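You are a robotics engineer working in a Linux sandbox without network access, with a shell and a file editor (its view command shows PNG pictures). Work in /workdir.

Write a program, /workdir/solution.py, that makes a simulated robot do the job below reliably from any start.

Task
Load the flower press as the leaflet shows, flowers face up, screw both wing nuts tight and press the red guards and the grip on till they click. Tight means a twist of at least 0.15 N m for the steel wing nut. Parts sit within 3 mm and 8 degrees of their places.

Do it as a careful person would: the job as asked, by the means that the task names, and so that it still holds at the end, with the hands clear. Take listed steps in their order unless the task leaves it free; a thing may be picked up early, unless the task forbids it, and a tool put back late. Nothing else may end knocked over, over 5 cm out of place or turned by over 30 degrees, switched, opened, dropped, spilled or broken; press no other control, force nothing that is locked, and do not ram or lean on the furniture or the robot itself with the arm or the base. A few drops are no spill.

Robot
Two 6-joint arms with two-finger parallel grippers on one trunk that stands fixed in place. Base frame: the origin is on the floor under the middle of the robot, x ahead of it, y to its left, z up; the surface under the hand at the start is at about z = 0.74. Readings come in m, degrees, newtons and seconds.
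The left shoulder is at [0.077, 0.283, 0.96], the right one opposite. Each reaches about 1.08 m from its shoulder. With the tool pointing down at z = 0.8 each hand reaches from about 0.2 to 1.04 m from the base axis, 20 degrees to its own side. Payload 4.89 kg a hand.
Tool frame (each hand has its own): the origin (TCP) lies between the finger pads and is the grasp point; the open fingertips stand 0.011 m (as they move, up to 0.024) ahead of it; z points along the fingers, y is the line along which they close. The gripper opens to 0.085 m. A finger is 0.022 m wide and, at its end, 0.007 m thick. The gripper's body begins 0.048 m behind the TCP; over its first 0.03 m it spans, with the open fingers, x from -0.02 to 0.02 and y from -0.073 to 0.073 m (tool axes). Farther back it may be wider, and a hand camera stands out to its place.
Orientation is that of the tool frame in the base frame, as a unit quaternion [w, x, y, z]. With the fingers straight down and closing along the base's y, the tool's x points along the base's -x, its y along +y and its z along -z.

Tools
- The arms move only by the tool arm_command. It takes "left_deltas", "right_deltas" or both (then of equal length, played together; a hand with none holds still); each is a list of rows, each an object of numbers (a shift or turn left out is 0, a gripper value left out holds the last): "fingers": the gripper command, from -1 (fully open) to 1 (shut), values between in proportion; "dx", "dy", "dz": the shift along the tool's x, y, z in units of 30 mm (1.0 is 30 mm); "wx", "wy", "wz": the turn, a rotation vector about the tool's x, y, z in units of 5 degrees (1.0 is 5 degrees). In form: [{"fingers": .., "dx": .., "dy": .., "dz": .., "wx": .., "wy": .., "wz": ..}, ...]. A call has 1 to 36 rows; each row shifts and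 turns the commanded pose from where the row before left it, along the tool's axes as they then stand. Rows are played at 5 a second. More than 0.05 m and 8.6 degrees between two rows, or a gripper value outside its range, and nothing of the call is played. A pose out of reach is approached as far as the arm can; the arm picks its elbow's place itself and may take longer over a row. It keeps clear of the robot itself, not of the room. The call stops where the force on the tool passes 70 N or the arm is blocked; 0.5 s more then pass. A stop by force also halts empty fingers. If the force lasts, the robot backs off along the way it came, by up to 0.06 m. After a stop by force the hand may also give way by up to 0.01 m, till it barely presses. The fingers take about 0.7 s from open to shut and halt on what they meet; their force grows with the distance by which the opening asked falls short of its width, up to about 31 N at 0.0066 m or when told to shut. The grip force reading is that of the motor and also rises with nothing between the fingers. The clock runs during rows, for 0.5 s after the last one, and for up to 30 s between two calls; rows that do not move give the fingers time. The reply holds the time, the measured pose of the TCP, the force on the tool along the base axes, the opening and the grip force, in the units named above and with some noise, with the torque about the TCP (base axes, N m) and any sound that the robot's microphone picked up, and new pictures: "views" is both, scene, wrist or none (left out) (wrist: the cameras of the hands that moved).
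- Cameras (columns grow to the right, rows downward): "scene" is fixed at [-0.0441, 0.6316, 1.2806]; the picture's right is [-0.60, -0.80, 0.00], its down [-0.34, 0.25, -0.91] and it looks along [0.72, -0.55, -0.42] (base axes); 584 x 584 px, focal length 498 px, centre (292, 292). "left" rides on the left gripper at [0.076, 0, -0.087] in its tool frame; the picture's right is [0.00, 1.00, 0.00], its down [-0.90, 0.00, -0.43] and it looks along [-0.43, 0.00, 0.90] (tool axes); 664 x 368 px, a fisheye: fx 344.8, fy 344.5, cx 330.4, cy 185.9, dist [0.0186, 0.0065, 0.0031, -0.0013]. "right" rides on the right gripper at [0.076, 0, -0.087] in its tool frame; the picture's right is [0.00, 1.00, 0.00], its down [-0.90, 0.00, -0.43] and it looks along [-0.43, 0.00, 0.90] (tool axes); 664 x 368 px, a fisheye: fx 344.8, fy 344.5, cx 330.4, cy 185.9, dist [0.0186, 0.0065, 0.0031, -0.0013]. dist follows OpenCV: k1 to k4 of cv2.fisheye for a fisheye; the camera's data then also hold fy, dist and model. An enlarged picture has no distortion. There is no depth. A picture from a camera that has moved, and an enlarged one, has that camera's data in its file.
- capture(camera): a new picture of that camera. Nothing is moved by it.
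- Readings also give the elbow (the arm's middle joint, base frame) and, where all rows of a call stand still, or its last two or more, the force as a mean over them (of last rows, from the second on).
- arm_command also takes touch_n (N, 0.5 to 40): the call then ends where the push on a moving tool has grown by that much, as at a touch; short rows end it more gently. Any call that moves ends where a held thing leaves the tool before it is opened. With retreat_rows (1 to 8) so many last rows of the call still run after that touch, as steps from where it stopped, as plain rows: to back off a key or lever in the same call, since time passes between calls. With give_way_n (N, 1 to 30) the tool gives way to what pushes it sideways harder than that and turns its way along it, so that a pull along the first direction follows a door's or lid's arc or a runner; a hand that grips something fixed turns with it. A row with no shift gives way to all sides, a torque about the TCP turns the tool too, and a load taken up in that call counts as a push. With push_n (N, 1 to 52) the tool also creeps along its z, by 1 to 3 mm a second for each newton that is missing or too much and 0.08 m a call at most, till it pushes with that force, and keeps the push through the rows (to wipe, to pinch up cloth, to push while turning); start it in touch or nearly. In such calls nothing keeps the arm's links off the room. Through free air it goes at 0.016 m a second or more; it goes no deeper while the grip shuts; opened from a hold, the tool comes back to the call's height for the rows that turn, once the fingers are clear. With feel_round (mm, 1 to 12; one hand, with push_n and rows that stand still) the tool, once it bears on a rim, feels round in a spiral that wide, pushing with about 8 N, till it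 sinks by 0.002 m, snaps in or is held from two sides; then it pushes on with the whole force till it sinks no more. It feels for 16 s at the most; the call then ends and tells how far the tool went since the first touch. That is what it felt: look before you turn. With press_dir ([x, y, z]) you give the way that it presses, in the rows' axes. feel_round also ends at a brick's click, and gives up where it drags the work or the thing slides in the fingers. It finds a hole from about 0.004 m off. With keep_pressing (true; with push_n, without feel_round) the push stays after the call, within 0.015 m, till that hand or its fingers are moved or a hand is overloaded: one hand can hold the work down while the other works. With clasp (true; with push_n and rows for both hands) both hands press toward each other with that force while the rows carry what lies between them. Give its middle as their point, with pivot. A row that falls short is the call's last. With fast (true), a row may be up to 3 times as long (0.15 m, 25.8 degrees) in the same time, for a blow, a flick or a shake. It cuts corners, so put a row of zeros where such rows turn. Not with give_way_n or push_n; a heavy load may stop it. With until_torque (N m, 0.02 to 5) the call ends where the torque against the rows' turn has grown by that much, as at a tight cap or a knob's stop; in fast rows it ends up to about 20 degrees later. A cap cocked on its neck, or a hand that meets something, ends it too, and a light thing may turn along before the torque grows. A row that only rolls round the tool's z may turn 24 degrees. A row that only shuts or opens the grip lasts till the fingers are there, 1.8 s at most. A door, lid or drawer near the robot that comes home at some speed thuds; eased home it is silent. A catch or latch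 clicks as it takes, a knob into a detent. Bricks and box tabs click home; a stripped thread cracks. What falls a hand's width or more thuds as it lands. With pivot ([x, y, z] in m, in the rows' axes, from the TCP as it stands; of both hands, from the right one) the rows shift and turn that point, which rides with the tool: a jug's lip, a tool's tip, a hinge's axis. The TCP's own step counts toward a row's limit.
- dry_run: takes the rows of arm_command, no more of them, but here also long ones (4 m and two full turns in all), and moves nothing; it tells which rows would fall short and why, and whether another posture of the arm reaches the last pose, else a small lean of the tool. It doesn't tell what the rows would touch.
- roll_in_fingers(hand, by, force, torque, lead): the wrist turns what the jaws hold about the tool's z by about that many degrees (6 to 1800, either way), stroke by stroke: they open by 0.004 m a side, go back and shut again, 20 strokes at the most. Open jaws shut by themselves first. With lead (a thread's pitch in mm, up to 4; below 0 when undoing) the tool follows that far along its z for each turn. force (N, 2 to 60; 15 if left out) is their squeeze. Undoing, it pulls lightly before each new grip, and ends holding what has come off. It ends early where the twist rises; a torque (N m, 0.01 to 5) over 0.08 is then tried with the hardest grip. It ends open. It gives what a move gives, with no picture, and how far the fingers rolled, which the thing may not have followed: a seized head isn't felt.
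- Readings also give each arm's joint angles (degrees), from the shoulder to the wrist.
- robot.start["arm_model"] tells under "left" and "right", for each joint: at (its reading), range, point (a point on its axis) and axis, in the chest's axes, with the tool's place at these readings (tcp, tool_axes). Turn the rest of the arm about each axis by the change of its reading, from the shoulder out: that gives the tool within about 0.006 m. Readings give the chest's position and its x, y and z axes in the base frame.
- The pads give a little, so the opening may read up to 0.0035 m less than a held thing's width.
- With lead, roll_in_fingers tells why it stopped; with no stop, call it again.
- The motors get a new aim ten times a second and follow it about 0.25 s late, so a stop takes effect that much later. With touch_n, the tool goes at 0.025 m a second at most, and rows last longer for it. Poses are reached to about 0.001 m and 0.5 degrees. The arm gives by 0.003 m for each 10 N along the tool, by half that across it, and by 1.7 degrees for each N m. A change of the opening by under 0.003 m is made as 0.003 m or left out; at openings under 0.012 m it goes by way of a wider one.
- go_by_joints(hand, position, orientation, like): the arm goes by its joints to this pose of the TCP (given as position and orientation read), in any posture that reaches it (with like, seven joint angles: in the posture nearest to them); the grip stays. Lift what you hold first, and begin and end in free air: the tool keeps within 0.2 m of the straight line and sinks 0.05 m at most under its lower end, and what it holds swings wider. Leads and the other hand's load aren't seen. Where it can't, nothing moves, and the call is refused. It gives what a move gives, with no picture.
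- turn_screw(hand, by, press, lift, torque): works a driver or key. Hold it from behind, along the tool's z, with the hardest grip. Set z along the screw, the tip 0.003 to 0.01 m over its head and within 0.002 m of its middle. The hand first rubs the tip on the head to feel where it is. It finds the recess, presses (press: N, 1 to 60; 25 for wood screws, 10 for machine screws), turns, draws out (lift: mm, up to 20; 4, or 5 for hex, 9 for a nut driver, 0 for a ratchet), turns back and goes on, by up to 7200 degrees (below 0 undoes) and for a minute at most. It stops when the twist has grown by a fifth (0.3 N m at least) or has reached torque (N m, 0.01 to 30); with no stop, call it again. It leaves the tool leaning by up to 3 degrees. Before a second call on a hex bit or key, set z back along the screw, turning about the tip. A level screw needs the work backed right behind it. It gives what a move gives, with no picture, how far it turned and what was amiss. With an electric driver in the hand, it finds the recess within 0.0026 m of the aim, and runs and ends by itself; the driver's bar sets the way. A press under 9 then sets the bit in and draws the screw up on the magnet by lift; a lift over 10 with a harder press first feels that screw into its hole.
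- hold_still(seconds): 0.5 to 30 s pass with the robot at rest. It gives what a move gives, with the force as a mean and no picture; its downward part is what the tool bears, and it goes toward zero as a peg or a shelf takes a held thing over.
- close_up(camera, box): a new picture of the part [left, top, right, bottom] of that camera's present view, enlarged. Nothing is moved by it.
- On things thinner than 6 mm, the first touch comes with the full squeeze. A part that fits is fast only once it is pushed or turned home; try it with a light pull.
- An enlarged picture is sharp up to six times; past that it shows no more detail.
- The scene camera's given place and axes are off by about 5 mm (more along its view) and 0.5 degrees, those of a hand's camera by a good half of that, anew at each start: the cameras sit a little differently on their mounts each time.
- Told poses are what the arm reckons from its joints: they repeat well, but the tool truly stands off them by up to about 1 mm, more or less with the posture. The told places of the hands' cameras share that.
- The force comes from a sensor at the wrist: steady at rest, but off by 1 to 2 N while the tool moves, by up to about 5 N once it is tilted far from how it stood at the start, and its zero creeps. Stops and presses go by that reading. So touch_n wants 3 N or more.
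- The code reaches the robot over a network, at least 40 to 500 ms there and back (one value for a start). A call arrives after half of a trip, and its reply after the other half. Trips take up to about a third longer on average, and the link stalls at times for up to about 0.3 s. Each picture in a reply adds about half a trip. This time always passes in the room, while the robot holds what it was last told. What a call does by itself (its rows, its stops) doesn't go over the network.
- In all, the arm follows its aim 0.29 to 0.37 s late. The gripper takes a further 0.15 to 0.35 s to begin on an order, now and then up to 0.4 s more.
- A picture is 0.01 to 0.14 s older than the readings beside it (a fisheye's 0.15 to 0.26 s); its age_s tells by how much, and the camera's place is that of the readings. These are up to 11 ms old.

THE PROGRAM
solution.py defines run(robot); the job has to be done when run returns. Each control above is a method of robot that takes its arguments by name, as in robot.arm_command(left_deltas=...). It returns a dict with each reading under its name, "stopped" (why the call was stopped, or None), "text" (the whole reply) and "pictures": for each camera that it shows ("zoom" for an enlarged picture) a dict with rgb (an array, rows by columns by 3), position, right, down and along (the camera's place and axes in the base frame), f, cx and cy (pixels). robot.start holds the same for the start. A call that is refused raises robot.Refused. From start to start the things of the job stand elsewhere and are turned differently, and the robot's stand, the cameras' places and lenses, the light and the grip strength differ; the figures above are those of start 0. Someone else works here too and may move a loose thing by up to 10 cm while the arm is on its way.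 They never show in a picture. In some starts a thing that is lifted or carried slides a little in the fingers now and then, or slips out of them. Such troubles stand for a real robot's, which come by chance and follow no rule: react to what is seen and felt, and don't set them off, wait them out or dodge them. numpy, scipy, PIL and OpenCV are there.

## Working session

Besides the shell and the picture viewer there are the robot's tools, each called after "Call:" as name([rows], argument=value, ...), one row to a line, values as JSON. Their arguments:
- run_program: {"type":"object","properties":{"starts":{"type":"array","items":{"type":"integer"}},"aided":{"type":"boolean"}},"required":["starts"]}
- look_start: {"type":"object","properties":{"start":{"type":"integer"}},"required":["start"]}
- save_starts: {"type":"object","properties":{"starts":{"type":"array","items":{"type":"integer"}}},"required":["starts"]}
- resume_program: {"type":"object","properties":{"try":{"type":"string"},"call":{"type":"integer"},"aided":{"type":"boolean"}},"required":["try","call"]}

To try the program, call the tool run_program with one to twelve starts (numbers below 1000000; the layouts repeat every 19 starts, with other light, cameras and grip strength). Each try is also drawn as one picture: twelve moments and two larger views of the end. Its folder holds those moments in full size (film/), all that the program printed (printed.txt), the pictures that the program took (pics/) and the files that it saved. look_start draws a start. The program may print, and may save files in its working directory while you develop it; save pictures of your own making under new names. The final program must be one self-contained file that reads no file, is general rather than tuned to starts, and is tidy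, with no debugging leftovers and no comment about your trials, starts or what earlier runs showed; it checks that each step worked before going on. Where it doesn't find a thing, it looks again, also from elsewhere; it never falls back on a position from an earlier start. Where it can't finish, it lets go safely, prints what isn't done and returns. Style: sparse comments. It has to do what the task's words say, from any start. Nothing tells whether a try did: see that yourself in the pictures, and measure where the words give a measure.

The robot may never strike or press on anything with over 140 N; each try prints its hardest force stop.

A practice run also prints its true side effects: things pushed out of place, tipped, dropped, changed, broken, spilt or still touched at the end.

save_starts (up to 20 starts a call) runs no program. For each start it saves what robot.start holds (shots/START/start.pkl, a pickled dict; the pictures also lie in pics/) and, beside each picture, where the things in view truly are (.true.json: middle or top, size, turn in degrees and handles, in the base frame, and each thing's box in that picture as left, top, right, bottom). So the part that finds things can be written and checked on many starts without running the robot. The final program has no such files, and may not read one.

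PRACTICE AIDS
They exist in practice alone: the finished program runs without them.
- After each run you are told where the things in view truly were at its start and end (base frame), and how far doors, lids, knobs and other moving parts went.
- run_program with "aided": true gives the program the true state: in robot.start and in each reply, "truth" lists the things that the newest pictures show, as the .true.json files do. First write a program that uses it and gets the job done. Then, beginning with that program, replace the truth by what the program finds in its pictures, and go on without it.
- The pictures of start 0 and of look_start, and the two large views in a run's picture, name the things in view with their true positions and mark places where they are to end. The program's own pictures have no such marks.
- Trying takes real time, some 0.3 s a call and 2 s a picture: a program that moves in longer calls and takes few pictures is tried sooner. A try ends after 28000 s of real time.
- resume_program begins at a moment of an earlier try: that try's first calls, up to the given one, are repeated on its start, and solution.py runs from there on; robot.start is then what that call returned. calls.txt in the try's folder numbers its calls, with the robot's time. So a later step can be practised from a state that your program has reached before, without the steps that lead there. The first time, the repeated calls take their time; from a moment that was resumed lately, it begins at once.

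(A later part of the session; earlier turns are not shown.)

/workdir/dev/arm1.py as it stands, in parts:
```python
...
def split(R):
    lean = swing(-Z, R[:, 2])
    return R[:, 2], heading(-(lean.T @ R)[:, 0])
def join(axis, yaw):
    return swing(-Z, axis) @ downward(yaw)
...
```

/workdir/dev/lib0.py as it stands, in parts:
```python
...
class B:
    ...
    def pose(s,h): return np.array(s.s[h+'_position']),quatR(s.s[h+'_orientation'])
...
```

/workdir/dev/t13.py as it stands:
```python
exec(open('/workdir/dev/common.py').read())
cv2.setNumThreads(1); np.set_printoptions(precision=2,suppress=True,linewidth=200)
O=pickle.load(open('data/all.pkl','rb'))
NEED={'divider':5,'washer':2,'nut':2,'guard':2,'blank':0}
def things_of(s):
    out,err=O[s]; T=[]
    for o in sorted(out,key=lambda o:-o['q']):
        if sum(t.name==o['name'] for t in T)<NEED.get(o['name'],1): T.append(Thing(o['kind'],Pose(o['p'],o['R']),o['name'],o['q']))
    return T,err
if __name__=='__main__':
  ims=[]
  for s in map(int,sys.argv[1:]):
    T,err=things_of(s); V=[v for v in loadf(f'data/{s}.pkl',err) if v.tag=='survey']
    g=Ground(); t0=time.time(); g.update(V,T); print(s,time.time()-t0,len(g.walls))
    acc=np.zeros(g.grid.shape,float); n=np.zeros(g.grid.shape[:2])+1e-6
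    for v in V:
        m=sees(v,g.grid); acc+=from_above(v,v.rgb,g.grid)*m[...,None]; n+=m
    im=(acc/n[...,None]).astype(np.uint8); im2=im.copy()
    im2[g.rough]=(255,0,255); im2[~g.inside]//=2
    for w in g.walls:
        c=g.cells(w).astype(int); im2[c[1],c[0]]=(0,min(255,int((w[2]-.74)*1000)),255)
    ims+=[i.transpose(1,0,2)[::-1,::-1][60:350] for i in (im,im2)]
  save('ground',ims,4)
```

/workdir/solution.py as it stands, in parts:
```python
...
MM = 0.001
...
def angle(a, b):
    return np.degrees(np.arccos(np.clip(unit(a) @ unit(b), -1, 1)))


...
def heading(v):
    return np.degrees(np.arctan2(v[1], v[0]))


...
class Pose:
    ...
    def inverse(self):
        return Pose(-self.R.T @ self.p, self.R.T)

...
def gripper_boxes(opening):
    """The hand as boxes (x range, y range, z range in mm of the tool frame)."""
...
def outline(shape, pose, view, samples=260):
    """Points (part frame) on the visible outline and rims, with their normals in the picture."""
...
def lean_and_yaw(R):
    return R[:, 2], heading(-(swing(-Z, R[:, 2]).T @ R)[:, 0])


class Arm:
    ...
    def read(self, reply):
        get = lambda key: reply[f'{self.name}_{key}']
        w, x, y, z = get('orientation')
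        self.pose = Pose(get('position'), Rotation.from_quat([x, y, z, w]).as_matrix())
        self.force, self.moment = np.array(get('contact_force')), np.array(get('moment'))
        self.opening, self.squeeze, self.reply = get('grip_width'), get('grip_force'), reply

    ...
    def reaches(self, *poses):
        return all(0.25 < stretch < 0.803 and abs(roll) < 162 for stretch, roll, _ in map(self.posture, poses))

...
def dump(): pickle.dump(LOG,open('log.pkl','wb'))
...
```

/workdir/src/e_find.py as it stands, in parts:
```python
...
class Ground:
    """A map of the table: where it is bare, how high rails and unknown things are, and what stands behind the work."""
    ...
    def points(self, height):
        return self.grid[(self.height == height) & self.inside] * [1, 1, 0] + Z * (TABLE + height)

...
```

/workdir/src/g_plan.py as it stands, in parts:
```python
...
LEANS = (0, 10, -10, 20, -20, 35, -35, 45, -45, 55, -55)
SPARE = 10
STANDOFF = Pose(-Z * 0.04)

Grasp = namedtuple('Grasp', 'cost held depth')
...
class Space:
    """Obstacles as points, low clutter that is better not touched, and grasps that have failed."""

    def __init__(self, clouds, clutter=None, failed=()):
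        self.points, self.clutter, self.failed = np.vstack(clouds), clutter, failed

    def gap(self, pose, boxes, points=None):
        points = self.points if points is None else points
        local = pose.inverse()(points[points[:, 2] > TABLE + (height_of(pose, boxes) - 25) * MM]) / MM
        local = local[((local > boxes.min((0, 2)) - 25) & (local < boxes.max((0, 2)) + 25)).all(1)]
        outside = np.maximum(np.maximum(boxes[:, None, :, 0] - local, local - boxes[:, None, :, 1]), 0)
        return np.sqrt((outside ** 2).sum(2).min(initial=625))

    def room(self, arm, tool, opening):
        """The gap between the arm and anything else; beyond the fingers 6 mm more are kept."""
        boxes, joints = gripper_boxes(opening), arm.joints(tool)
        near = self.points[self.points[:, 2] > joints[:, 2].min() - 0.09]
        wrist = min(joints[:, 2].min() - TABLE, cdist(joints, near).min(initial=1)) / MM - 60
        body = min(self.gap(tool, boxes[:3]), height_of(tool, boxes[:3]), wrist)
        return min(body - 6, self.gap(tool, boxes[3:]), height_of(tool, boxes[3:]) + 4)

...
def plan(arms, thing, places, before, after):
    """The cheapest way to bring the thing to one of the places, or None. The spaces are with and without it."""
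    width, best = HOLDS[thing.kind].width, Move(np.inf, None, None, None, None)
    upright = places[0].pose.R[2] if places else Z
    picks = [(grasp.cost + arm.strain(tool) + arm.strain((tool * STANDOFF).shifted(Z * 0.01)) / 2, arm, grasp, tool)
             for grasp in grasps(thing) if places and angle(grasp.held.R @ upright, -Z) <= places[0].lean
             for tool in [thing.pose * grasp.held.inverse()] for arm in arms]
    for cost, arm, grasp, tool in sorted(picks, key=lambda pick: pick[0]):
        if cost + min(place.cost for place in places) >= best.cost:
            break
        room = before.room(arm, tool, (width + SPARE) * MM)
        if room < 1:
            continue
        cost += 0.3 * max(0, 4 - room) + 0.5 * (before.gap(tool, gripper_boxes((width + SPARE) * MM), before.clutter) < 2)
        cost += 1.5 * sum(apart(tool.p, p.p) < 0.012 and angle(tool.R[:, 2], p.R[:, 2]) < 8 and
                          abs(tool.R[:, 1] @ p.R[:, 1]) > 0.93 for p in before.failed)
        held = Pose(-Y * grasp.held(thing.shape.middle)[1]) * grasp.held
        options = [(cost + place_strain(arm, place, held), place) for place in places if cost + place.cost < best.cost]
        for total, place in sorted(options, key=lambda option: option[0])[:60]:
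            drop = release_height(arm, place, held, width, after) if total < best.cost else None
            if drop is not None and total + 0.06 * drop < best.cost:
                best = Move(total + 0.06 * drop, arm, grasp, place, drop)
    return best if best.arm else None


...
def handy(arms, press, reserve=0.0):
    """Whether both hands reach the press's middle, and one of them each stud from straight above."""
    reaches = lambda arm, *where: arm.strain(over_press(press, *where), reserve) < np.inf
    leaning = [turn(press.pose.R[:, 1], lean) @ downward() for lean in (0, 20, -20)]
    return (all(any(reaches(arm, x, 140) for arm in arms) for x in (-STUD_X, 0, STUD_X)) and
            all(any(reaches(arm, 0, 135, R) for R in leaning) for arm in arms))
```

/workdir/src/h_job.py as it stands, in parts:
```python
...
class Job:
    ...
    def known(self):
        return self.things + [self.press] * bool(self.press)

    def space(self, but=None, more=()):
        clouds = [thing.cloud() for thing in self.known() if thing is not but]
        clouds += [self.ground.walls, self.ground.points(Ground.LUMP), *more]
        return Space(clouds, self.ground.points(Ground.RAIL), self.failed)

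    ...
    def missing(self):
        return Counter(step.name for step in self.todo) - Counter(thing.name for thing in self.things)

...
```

```bash
cd /workdir && python3 - <<'E'
s=open('src/g_plan.py').read()
s=s.replace('''    """Obstacles as points, low clutter that is better not touched, and grasps that have failed."""

    def __init__(self, clouds, clutter=None, failed=()):
        self.points, self.clutter, self.failed = np.vstack(clouds), clutter, failed
''','''    """Obstacles as points; rails and unknown lumps, which fingers had better avoid; and grasps that have failed."""

    def __init__(self, clouds, rails=NOTHING, lumps=NOTHING, failed=()):
        self.known, self.rails, self.lumps, self.failed = np.vstack(clouds), rails, lumps, failed
        self.points = np.vstack([self.known, lumps])
''')
s=s.replace("SPARE = 10\n","SPARE = 10\nNOTHING = np.zeros((0, 3))\n")
s=s.replace("min(body - 6, self.gap(tool, boxes[3:]), height_of","min(body - 6, self.gap(tool, boxes[3:], self.known), height_of")
s=s.replace("""        cost += 0.3 * max(0, 4 - room) + 0.5 * (before.gap(tool, gripper_boxes((width + SPARE) * MM), before.clutter) < 2)
""","""        hand = gripper_boxes((width + SPARE) * MM)
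        cost += 0.3 * max(0, 4 - room) + 0.5 * (before.gap(tool, hand, before.rails) < 2) + 2 * (before.gap(tool, hand, before.lumps) < 1)
""")
s=s.replace("any(reaches(arm, x, 140) for arm in arms)","any(reaches(arm, x, 152) for arm in arms)")
open('src/g_plan.py','w').write(s)
s=open('src/h_job.py').read()
s=s.replace('''        clouds += [self.ground.walls, self.ground.points(Ground.LUMP), *more]
        return Space(clouds, self.ground.points(Ground.RAIL), self.failed)''','''        return Space([*clouds, self.ground.walls, *more], *map(self.ground.points, (Ground.RAIL, Ground.LUMP)), self.failed)''')
open('src/h_job.py','w').write(s)
E
cat > dev/dbg.py <<'E'


import pickle,time,sys,traceback,inspect as _inspect
LOG=[]; OUT=open('log.txt','w'); STATE=dict(t=0,calls=0,depth=0); FITS=[]
np.set_printoptions(precision=2,suppress=True,linewidth=250)
def say(*a): print('%6.1f #%d'%(STATE['t'],STATE['calls']),' '*STATE['depth'],*a,file=OUT,flush=True)
def ps(p): return '(%.1f %.1f %.1f y%.1f t%.1f)'%(*(p.p*1000),heading(p.R[:,0]),angle(p.R[:,2],Z))
def tp(p): return '(%.1f %.1f %.1f y%.0f t%.1f)'%(*(p.p*1000),lean_and_yaw(p.R)[1],angle(p.R[:,2],-Z))
def brief(x):
    if isinstance(x,Thing): return '%s%s q%.2f'%(x.name,ps(x.pose),x.quality)
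    if isinstance(x,Pose): return ps(x)
    if isinstance(x,Arm): return x.name
    if isinstance(x,Move): return 'Move[%s c%.1f d%.1f drop%d to%s]'%(x.arm.name,x.cost,x.grasp.depth,x.drop,ps(x.place.pose))
    if isinstance(x,Step): return '%s@%d,%.0f'%x
    if isinstance(x,View): return 'v%d'%x.n
    if isinstance(x,(list,tuple)): return '['+','.join(map(brief,x))+']' if len(x)<9 else '[%d]'%len(x)
    if isinstance(x,float): return '%.3f'%x
    return '' if callable(x) else str(x)
class Spy:
    def __init__(s,r): s.r=r; s.start=r.start; s.Refused=r.Refused
    def __getattr__(s,n):
        def f(**k):
            r=getattr(s.r,n)(**k); STATE['calls']+=1; STATE['t']=r.get('time',STATE['t']); STATE['truth']=r.get('truth',None)
            extra=[l[:150] for l in r['text'].split('\n') if l and not l.startswith(('left','right','chest','time','truth'))] if n=='arm_command' else []
            if extra or 'push_n' in k or 'until_torque' in k:
                h='left' if 'left_deltas' in k else 'right'
                say('.',h[0],{a:b for a,b in k.items() if 'deltas' not in a and a!='press_dir'},np.round(np.array(r[h+'_position'])*1e3,1),'F',r[h+'_contact_force'],'M',r[h+'_moment'],'w',r[h+'_grip_width'],*extra)
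            return r
        return f
_look=Arm.look
def _dlook(self,*a,**k):
    v=_look(self,*a,**k); v.n=len(LOG)
    LOG.append(dict(position=v.told.p,right=v.told.R[:,0],down=v.told.R[:,1],along=v.told.R[:,2],f=v.f,cx=v.centre[0],cy=v.centre[1],
        enc=cv2.imencode('.jpg',v.rgb,[1,94,cv2.IMWRITE_JPEG_SAMPLING_FACTOR,cv2.IMWRITE_JPEG_SAMPLING_FACTOR_444])[1],tag=sys._getframe(1).f_code.co_name,hand=self.name,tool=(v.tool.p,v.tool.R),opening=v.opening,error=self.camera_error.copy(),time=self.reply['time'],truth=STATE.get('truth')))
    return v
Arm.look=_dlook
def _mark(name):
    f=globals()[name]
    def g(shape,start,views,*a,**k):
        r=f(shape,start,views,*a,**k); who=sys._getframe(1).f_code.co_name
        if who not in('best_of','<listcomp>','calibrate') and sys._getframe(2).f_code.co_name not in('find_boards','find_small'):
            p0=start if name=='fit' else start[0][0]; m=shape.middle
            say('~',who,name,brief(views),'q%.2f'%r[1],'d',(r[0](m)-p0(m))*1e3,'rot',np.degrees(Rotation.from_matrix(r[0].R@p0.R.T).as_rotvec()).round(1))
            for v in views: FITS.append((v.n,who,r[1],r[0](outline(shape,r[0],v)[0])))
        return r
    globals()[name]=g
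_mark('fit'); _mark('best_of')
def _wrap(cls,name,enter=True):
    f=getattr(cls,name)
    def g(self,*a,**k):
        if enter: say('>',name,*map(brief,a))
        STATE['depth']+=1
        try: r=f(self,*a,**k)
        except Exception as e:
            STATE['depth']-=1; say('!',name,repr(e)); raise
        STATE['depth']-=1
        if name=='take': say('= took',brief(a[1].arm.load),'tool',tp(a[1].arm.pose),'w',a[1].arm.opening)
        elif name=='release': say('= release',brief(r),'rel',ps(STATE['job'].press.pose.inverse()*r.pose),'tool',tp(a[0].pose))
        elif name=='calibrate': say('= cal',a[0].camera_error)
        elif name in('look_around','search'): say('= things',*['\n      '+brief(t) for t in self.known()] if name=='look_around' else '','missing',dict(self.missing()))
        elif name=='see_press': say('= press',ps(self.press.pose))
        elif name=='inspect': say('= inspect',r,brief(a[0]))
        elif r is not None or not enter: say('=',name,brief(r))
        return r
    setattr(cls,name,g)
for n in('look_around','search','look_for_lost','calibrate','clear_round','take','set_down','put_on','recover','load','tighten','press_home','withdraw'): _wrap(Job,n)
for n in('inspect','see_part','see_press','release','detour','nearer_press'): _wrap(Job,n,False)
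_init=Job.__init__
def _dinit(self,robot): _init(self,robot); STATE['job']=self
Job.__init__=_dinit
_run=run
def run(robot):
    t0=time.time()
    try: _run(Spy(robot))
    except Exception: traceback.print_exc(); say(traceback.format_exc())
    finally:
        pickle.dump(LOG,open('log.pkl','wb')); pickle.dump(FITS,open('fits.pkl','wb'))
        print('END t=%.0f calls=%d pics=%d real=%.0f left=%d'%(STATE['t'],STATE['calls'],len(LOG),time.time()-t0,len(STATE['job'].todo)))
E
cat > mk.sh <<'E'
#!/bin/bash
cd /workdir; if [ "$1" = final ]; then cat src/[a-h]_*.py > solution.py; else cat src/[a-h]_*.py dev/dbg.py "$@" > solution.py; fi; python3 -m py_compile solution.py; python3 -m pyflakes solution.py 2>/dev/null
E
./mk.sh; OMP_NUM_THREADS=1 timeout 550 python3 dev/t14.py 0 1 17 2>&1 | tail; python3 -V
```

```text
1 11s [r2.2/35>55] [r1.7/35>55] gri:r1.6/35>55
0 14s [l2.2/35>55] [l1.9/35>55] gri:l1.6/35>55
17 18s top:r1.3/15>20 [l1.1/0>0] [r0.3/0>0] TROUBLE there is no way to move the nut 
   spots 252 [ 808.75 -123.57  747.2 ] yaw -67.04 z [-0.92 -0.39  0.  ] [('base', array([ 750., -187.,  748.]))] 
    r10+1:0,0,7,136 r20+1:0,0,17,129 r0+1:-3.5,0,2,137 l10+1:-6,0,0,136 l20+1:-6,0,0,129 l35+1:-6,0,0,108 l45+1:-6,0,0,88 l55+1:-6,0,0,49
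Python 3.13.15
```

Call:
run_program(starts=[11,14], aided=true)

```text
start 11: the program ran to its end; ended at 1808 s after 786 calls; force stops 0; side effects: none; picture: runs/039_start11/film.png
truly, at the start (base frame, m): flower press base middle [0.749, -0.022, 0.79], turned 18.0 degrees; corrugated divider middle [0.75, 0.087, 0.752], turned -2.0 degrees; flower blotter middle [0.726, -0.402, 0.752], turned -3.0 degrees; corrugated divider middle [0.723, 0.173, 0.752], turned 2.0 degrees; flower blotter middle [0.715, -0.258, 0.752], turned 10.0 degrees; corrugated divider middle [0.796, 0.242, 0.75], turned -1.0 degrees; flower blotter middle [0.744, -0.334, 0.752], turned -2.0 degrees; corrugated divider middle [0.715, 0.309, 0.752], turned 0.0 degrees; flower blotter middle [0.704, -0.531, 0.747], turned -6.0 degrees; corrugated divider middle [0.794, 0.396, 0.75], turned -15.0 degrees; flower press top middle [0.591, 0.099, 0.746], turned 82.0 degrees; thick washer middle [0.595, 0.29, 0.75], turned -90.0 degrees; thick washer middle [0.591, 0.392, 0.747], turned -74.0 degrees; steel wing nut middle [0.593, -0.147, 0.747], turned -38.0 degrees; steel wing nut middle [0.757, -0.11, 0.747], turned 14.0 degrees; stud guard middle [0.65, -0.136, 0.748], turned 175.0 degrees
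truly, at the end (base frame, m): flower press base middle [0.749, -0.018, 0.79], turned 4.0 degrees; corrugated divider middle [0.748, -0.018, 0.758], turned 4.0 degrees; flower blotter middle [0.749, -0.017, 0.762], turned 4.0 degrees; corrugated divider middle [0.749, -0.018, 0.766], turned 4.0 degrees; flower blotter middle [0.749, -0.017, 0.77], turned 4.0 degrees; corrugated divider middle [0.749, -0.018, 0.774], turned 4.0 degrees; flower blotter middle [0.749, -0.018, 0.778], turned 4.0 degrees; corrugated divider middle [0.749, -0.019, 0.79], turned 5.0 degrees; flower blotter middle [0.749, -0.017, 0.786], turned 4.0 degrees; corrugated divider middle [0.749, -0.018, 0.782], turned 5.0 degrees; flower press top middle [0.75, -0.018, 0.798], turned -176.0 degrees; thick washer middle [0.688, -0.023, 0.806], turned -130.0 degrees; thick washer middle [0.81, -0.014, 0.806], turned 171.0 degrees; steel wing nut middle [0.81, -0.014, 0.817], turned 76.0 degrees; steel wing nut middle [0.688, -0.023, 0.817], turned -77.0 degrees; stud guard middle [0.688, -0.023, 0.84], turned -67.0 degrees
Trying again: the fingers did not close on the nut.
END t=1808 calls=786 pics=203 real=2817 left=0

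start 14: the program ran to its end; ended at 2518 s after 1109 calls; force stops 0; side effects: none; picture: runs/039_start14/film.png
truly, at the start (base frame, m): flower press base middle [0.777, -0.021, 0.79], turned 176.0 degrees; corrugated divider middle [0.739, 0.077, 0.752], turned -2.0 degrees; flower blotter middle [0.73, -0.403, 0.752], turned -2.0 degrees; corrugated divider middle [0.73, 0.16, 0.752], turned 0.0 degrees; flower blotter middle [0.729, -0.27, 0.752], turned 0.0 degrees; corrugated divider middle [0.704, 0.225, 0.752], turned 0.0 degrees; flower blotter middle [0.722, -0.338, 0.752], turned 1.0 degrees; corrugated divider middle [0.653, 0.293, 0.751], turned -3.0 degrees; flower blotter middle [0.71, -0.502, 0.752], turned 2.0 degrees; corrugated divider middle [0.75, 0.394, 0.752], turned -16.0 degrees; flower press top middle [0.819, -0.181, 0.753], turned -15.0 degrees; thick washer middle [0.594, 0.196, 0.742], turned -80.0 degrees; thick washer middle [0.596, 0.37, 0.75], turned -95.0 degrees; steel wing nut middle [0.581, -0.528, 0.747], turned 53.0 degrees; steel wing nut middle [0.569, -0.468, 0.747], turned 2.0 degrees; stud guard middle [0.868, 0.174, 0.748], turned 22.0 degrees
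truly, at the end (base frame, m): flower press base middle [0.744, -0.02, 0.79], turned 148.0 degrees; corrugated divider middle [0.744, -0.02, 0.758], turned -32.0 degrees; flower blotter middle [0.745, -0.021, 0.762], turned -32.0 degrees; corrugated divider middle [0.744, -0.02, 0.766], turned -32.0 degrees; flower blotter middle [0.744, -0.02, 0.77], turned -32.0 degrees; corrugated divider middle [0.744, -0.02, 0.782], turned -32.0 degrees; flower blotter middle [0.743, -0.02, 0.778], turned -32.0 degrees; corrugated divider middle [0.743, -0.02, 0.774], turned -32.0 degrees; flower blotter middle [0.744, -0.02, 0.786], turned -32.0 degrees; corrugated divider middle [0.744, -0.021, 0.79], turned -32.0 degrees; flower press top middle [0.743, -0.02, 0.798], turned -31.0 degrees; thick washer middle [0.795, -0.052, 0.806], turned -111.0 degrees; thick washer middle [0.693, 0.012, 0.806], turned -138.0 degrees; steel wing nut middle [0.692, 0.012, 0.817], turned -87.0 degrees; steel wing nut middle [0.795, -0.053, 0.817], turned 87.0 degrees; stud guard middle [0.693, 0.013, 0.841], turned 20.0 degrees
Trying again: the fingers did not close on the pink.
Trying again: the fingers did not close on the pink.
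Trying again: the fingers did not close on the washer.
Trying again: the fingers did not close on the washer.
Trying again: the fingers did not close on the washer.
Trying again: the fingers did not close on the washer.
Trying again: the nut slipped out.
Trying again: the nut slipped out.
Trying again: the fingers did not close on the nut.
Trying again: the nut slipped out.
END t=2518 calls=1109 pics=268 real=3758 left=0
```

View /workdir/runs/039_start11/film.png

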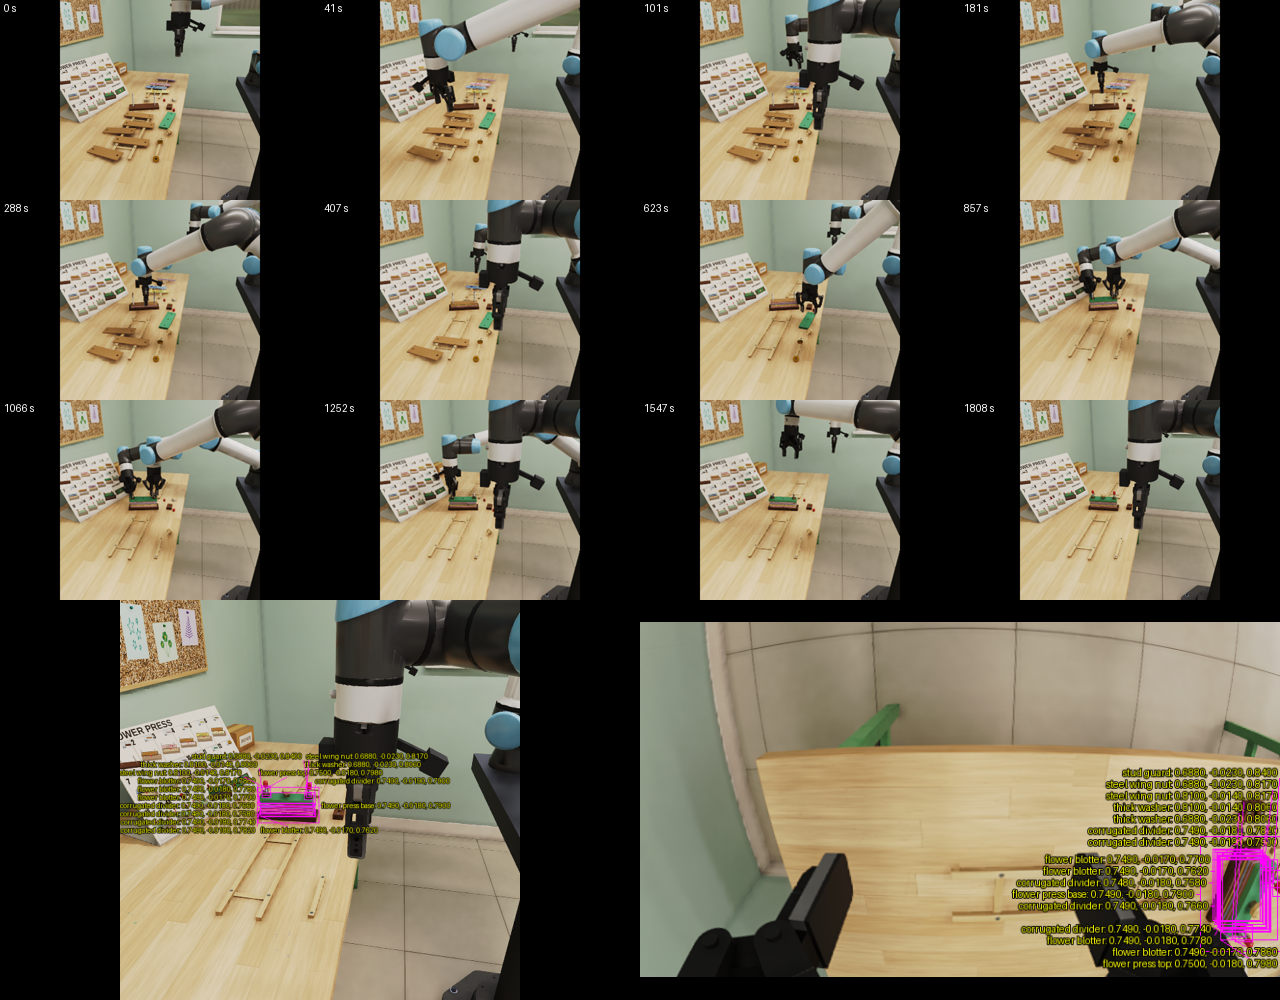

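```bash
cd /workdir; cp -r src src_039; wc -l runs/039_start11/log.txt; sed -n 1,75p runs/039_start11/log.txt | cut -c1-190
```

```text
504 runs/039_start11/log.txt
   0.0 #0  > look_around
  23.7 #15   > calibrate left [v0,v1,v2,v3,v4,v5,v6]
  59.0 #31   = cal [ 1.28 -0.04 -1.64 -0.5   0.13  0.16]
  84.2 #46   > calibrate right [v15,v16,v17,v18,v19,v20,v21]
 119.4 #62   = cal [-1.63 -0.6   0.7  -0.16  0.22  0.14]
 119.4 #62   > search [14] [] False True
 119.4 #62   = things missing {}
 119.4 #62  = things 
      blue(743.9 -332.8 750.3 y-2.0 t3.3) q0.92 
      pink(725.4 -400.4 749.4 y-2.5 t0.5) q0.91 
      purple(703.8 -529.5 744.5 y-5.6 t14.1) q0.90 
      yellow(714.5 -256.2 749.5 y9.7 t0.3) q0.86 
      divider(715.2 309.5 750.8 y0.1 t4.3) q0.82 
      divider(722.7 174.0 749.4 y1.6 t1.0) q0.82 
      top(591.2 99.7 738.9 y82.3 t0.9) q0.81 
      divider(749.6 87.9 750.2 y177.7 t1.6) q0.81 
      divider(794.1 396.3 748.0 y165.1 t5.9) q0.78 
      divider(796.0 242.2 747.6 y-1.3 t6.1) q0.73 
      washer(595.2 290.7 747.0 y0.2 t8.2) q0.83 
      washer(590.8 391.9 745.3 y0.2 t27.3) q0.78 
      guard(575.3 -13.6 739.4 y0.0 t0.4) q0.76 
      guard(650.0 -134.2 739.4 y-0.0 t0.6) q0.75 
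      nut(754.8 -100.0 747.2 y13.5 t89.5) q0.74 
      nut(598.8 -138.6 745.3 y-39.7 t91.1) q0.72 
      grip(575.5 235.4 754.9 y-19.8 t93.4) q0.59 
      base(749.1 -20.8 739.8 y17.8 t0.2) q0.75 missing {}
 119.4 #62  > load divider@0,16
 162.4 #67    ~ examine best_of [v30,v31] q0.82 d [ 0.36 -0.03  0.04] rot [-1.5  0.3 -0. ]
 162.4 #67   = inspect True divider(749.9 87.8 750.2 y177.7 t0.3) q0.82
 162.4 #67   > take divider(749.9 87.8 750.2 y177.7 t0.3) q0.82 Move[left c1.1 d2.5 drop2 to(749.1 -20.8 755.8 y-162.2 t0.2)]
 167.4 #70    ~ take fit [v32] q1.00 d [-0.21  0.12 -0.27] rot [-0.   0.1  0. ]
 173.4 #72   = took divider(9.1 0.0 21.6 y-0.2 t180.0) q0.82 tool (758.9 87.0 771.5 y-3 t0.4) w 0.0452
 173.4 #72   > put_on divider@0,16 Move[left c1.1 d2.5 drop2 to(749.1 -20.8 755.8 y-162.2 t0.2)]
 175.7 #74    ~ see_load fit [v33] q0.93 d [-0.13  0.46 -0.16] rot [-0.  -0.4  0. ]
 175.7 #74    ~ fit_press fit [v33] q0.81 d [ 0.22 -0.52 -0.08] rot [ 0.  -0.  -0.3]
 177.3 #76    ~ see_load fit [v34] q0.94 d [0.25 0.03 0.21] rot [-0.1 -0.   0. ]
 189.9 #82    = release divider(749.0 -21.9 758.7 y-162.3 t0.2) q0.82 rel (-0.4 -0.4 19.0 y-179.8 t0.2) tool (757.8 -19.7 780.2 y17 t0.6)
 189.9 #82  = load False
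 189.9 #82  > load divider@0,16
 198.2 #87     ~ fit_press fit [v35,v36] q0.73 d [-0.15  0.03  0.04] rot [ 0.  -0.   0.1]
 198.2 #87    = press (749.1 -21.3 739.7 y17.6 t0.0)
 198.2 #87    ~ see_part best_of [v35,v36] q0.71 d [-0.64 -0.49  0.62] rot [-2.8 -0.9 -0.2]
 198.2 #87   = see_part divider(-0.8 -0.4 16.6 y179.8 t2.9) q0.71
 198.2 #87  = load True
 198.2 #87  > load pink@0,20
 211.5 #92    ~ examine best_of [v37,v38] q0.88 d [-0.2  -0.14 -0.23] rot [ 0.5 -0.  -0. ]
 211.5 #92   = inspect True pink(725.2 -400.5 749.1 y-2.6 t0.0) q0.88
 211.5 #92   > take pink(725.2 -400.5 749.1 y-2.6 t0.0) q0.88 Move[right c0.8 d2.5 drop2 to(749.1 -21.3 759.7 y17.6 t0.0)]
 216.7 #95    ~ take fit [v39] q1.00 d [ 0.02 -0.03  0.35] rot [ 0.   0.2 -0. ]
 222.7 #97   = took pink(10.3 -0.0 22.0 y179.7 t179.7) q0.88 tool (735.5 -400.9 771.5 y-3 t0.3) w 0.0452
 222.7 #97   > put_on pink@0,20 Move[right c0.8 d2.5 drop2 to(749.1 -21.3 759.7 y17.6 t0.0)]
 226.4 #99    ~ see_load fit [v40] q0.91 d [ 0.24 -0.01  0.35] rot [-0.  -0.1 -0.1]
 226.4 #99    ~ fit_press fit [v40] q0.95 d [-0.41  0.67 -0.66] rot [-0.   0.   0.1]
 228.0 #101    ~ see_load fit [v41] q0.92 d [0.15 0.02 0.08] rot [ 0.1 -0.1  0. ]
 238.7 #106    = release pink(748.3 -20.7 761.2 y17.9 t0.2) q0.88 rel (-0.5 0.0 22.1 y0.2 t0.2) tool (757.7 -17.7 782.8 y18 t0.3)
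 238.7 #106  = load False
 238.7 #106  > load pink@0,20
 246.4 #111     ~ fit_press fit [v42,v43] q0.82 d [ 0.26 -0.14 -0.16] rot [ 0. -0. -0.]
 246.4 #111    = press (749.0 -20.8 738.9 y17.7 t0.0)
 246.4 #111    ~ see_part best_of [v42,v43] q0.82 d [-0.73  0.51  0.35] rot [0.2 0.  0.1]
 246.4 #111   = see_part pink(-0.5 0.7 20.3 y0.1 t0.2) q0.82
 246.4 #111  = load True
 246.4 #111  > load divider@0,24
 262.0 #116    ~ examine best_of [v44,v45] q0.83 d [-0.17 -0.01  0.4 ] rot [ 0.8  0.  -0. ]
 262.0 #116   = inspect True divider(722.5 174.0 749.8 y1.6 t0.2) q0.83
 262.0 #116   > take divider(722.5 174.0 749.8 y1.6 t0.2) q0.83 Move[left c1.2 d2.5 drop2 to(749.0 -20.8 762.9 y17.7 t0.0)]
 266.9 #119    ~ take fit [v46] q1.00 d [-0.09  0.01  0.13] rot [0.2 0.2 0. ]
 272.8 #121   = took divider(-10.4 0.0 22.4 y-179.9 t179.8) q0.83 tool (712.0 174.1 772.3 y2 t0.1) w 0.0449
 272.8 #121   > put_on divider@0,24 Move[left c1.2 d2.5 drop2 to(749.0 -20.8 762.9 y17.7 t0.0)]
 275.8 #123    ~ see_load fit [v47] q0.77 d [0.36 0.42 0.45] rot [ 0.2  0.1 -0. ]
 275.8 #123    ~ fit_press fit [v47] q0.83 d [ 0.4  -0.94 -0.1 ] rot [ 0. -0. -0.]
 277.4 #125    ~ see_load fit [v48] q0.87 d [ 0.06 -0.11  0.01] rot [-0.  0. -0.]
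 288.2 #130    = release divider(749.3 -22.0 765.2 y17.5 t0.1) q0.83 rel (-0.2 -0.3 26.4 y-0.1 t0.1) tool (738.9 -25.4 787.2 y18 t0.4)
 288.2 #130  = load False
 288.2 #130  > load divider@0,24
```

```bash
cd /workdir; ls; wc -l src/*; cat mk.sh
```

```text
__pycache__
data
dev
mk.sh
mont.py
pics
runs
shots
solution.py
src
src_039
start0
tt.py
   82 src/a_geo.py
   36 src/b_cam.py
  122 src/c_shapes.py
  152 src/d_fit.py
  342 src/e_find.py
  180 src/f_arm.py
  186 src/g_plan.py
  570 src/h_job.py
 1670 total
#!/bin/bash
cd /workdir; if [ "$1" = final ]; then cat src/[a-h]_*.py > solution.py; else cat src/[a-h]_*.py dev/dbg.py "$@" > solution.py; fi; python3 -m py_compile solution.py; python3 -m pyflakes solution.py 2>/dev/null
```

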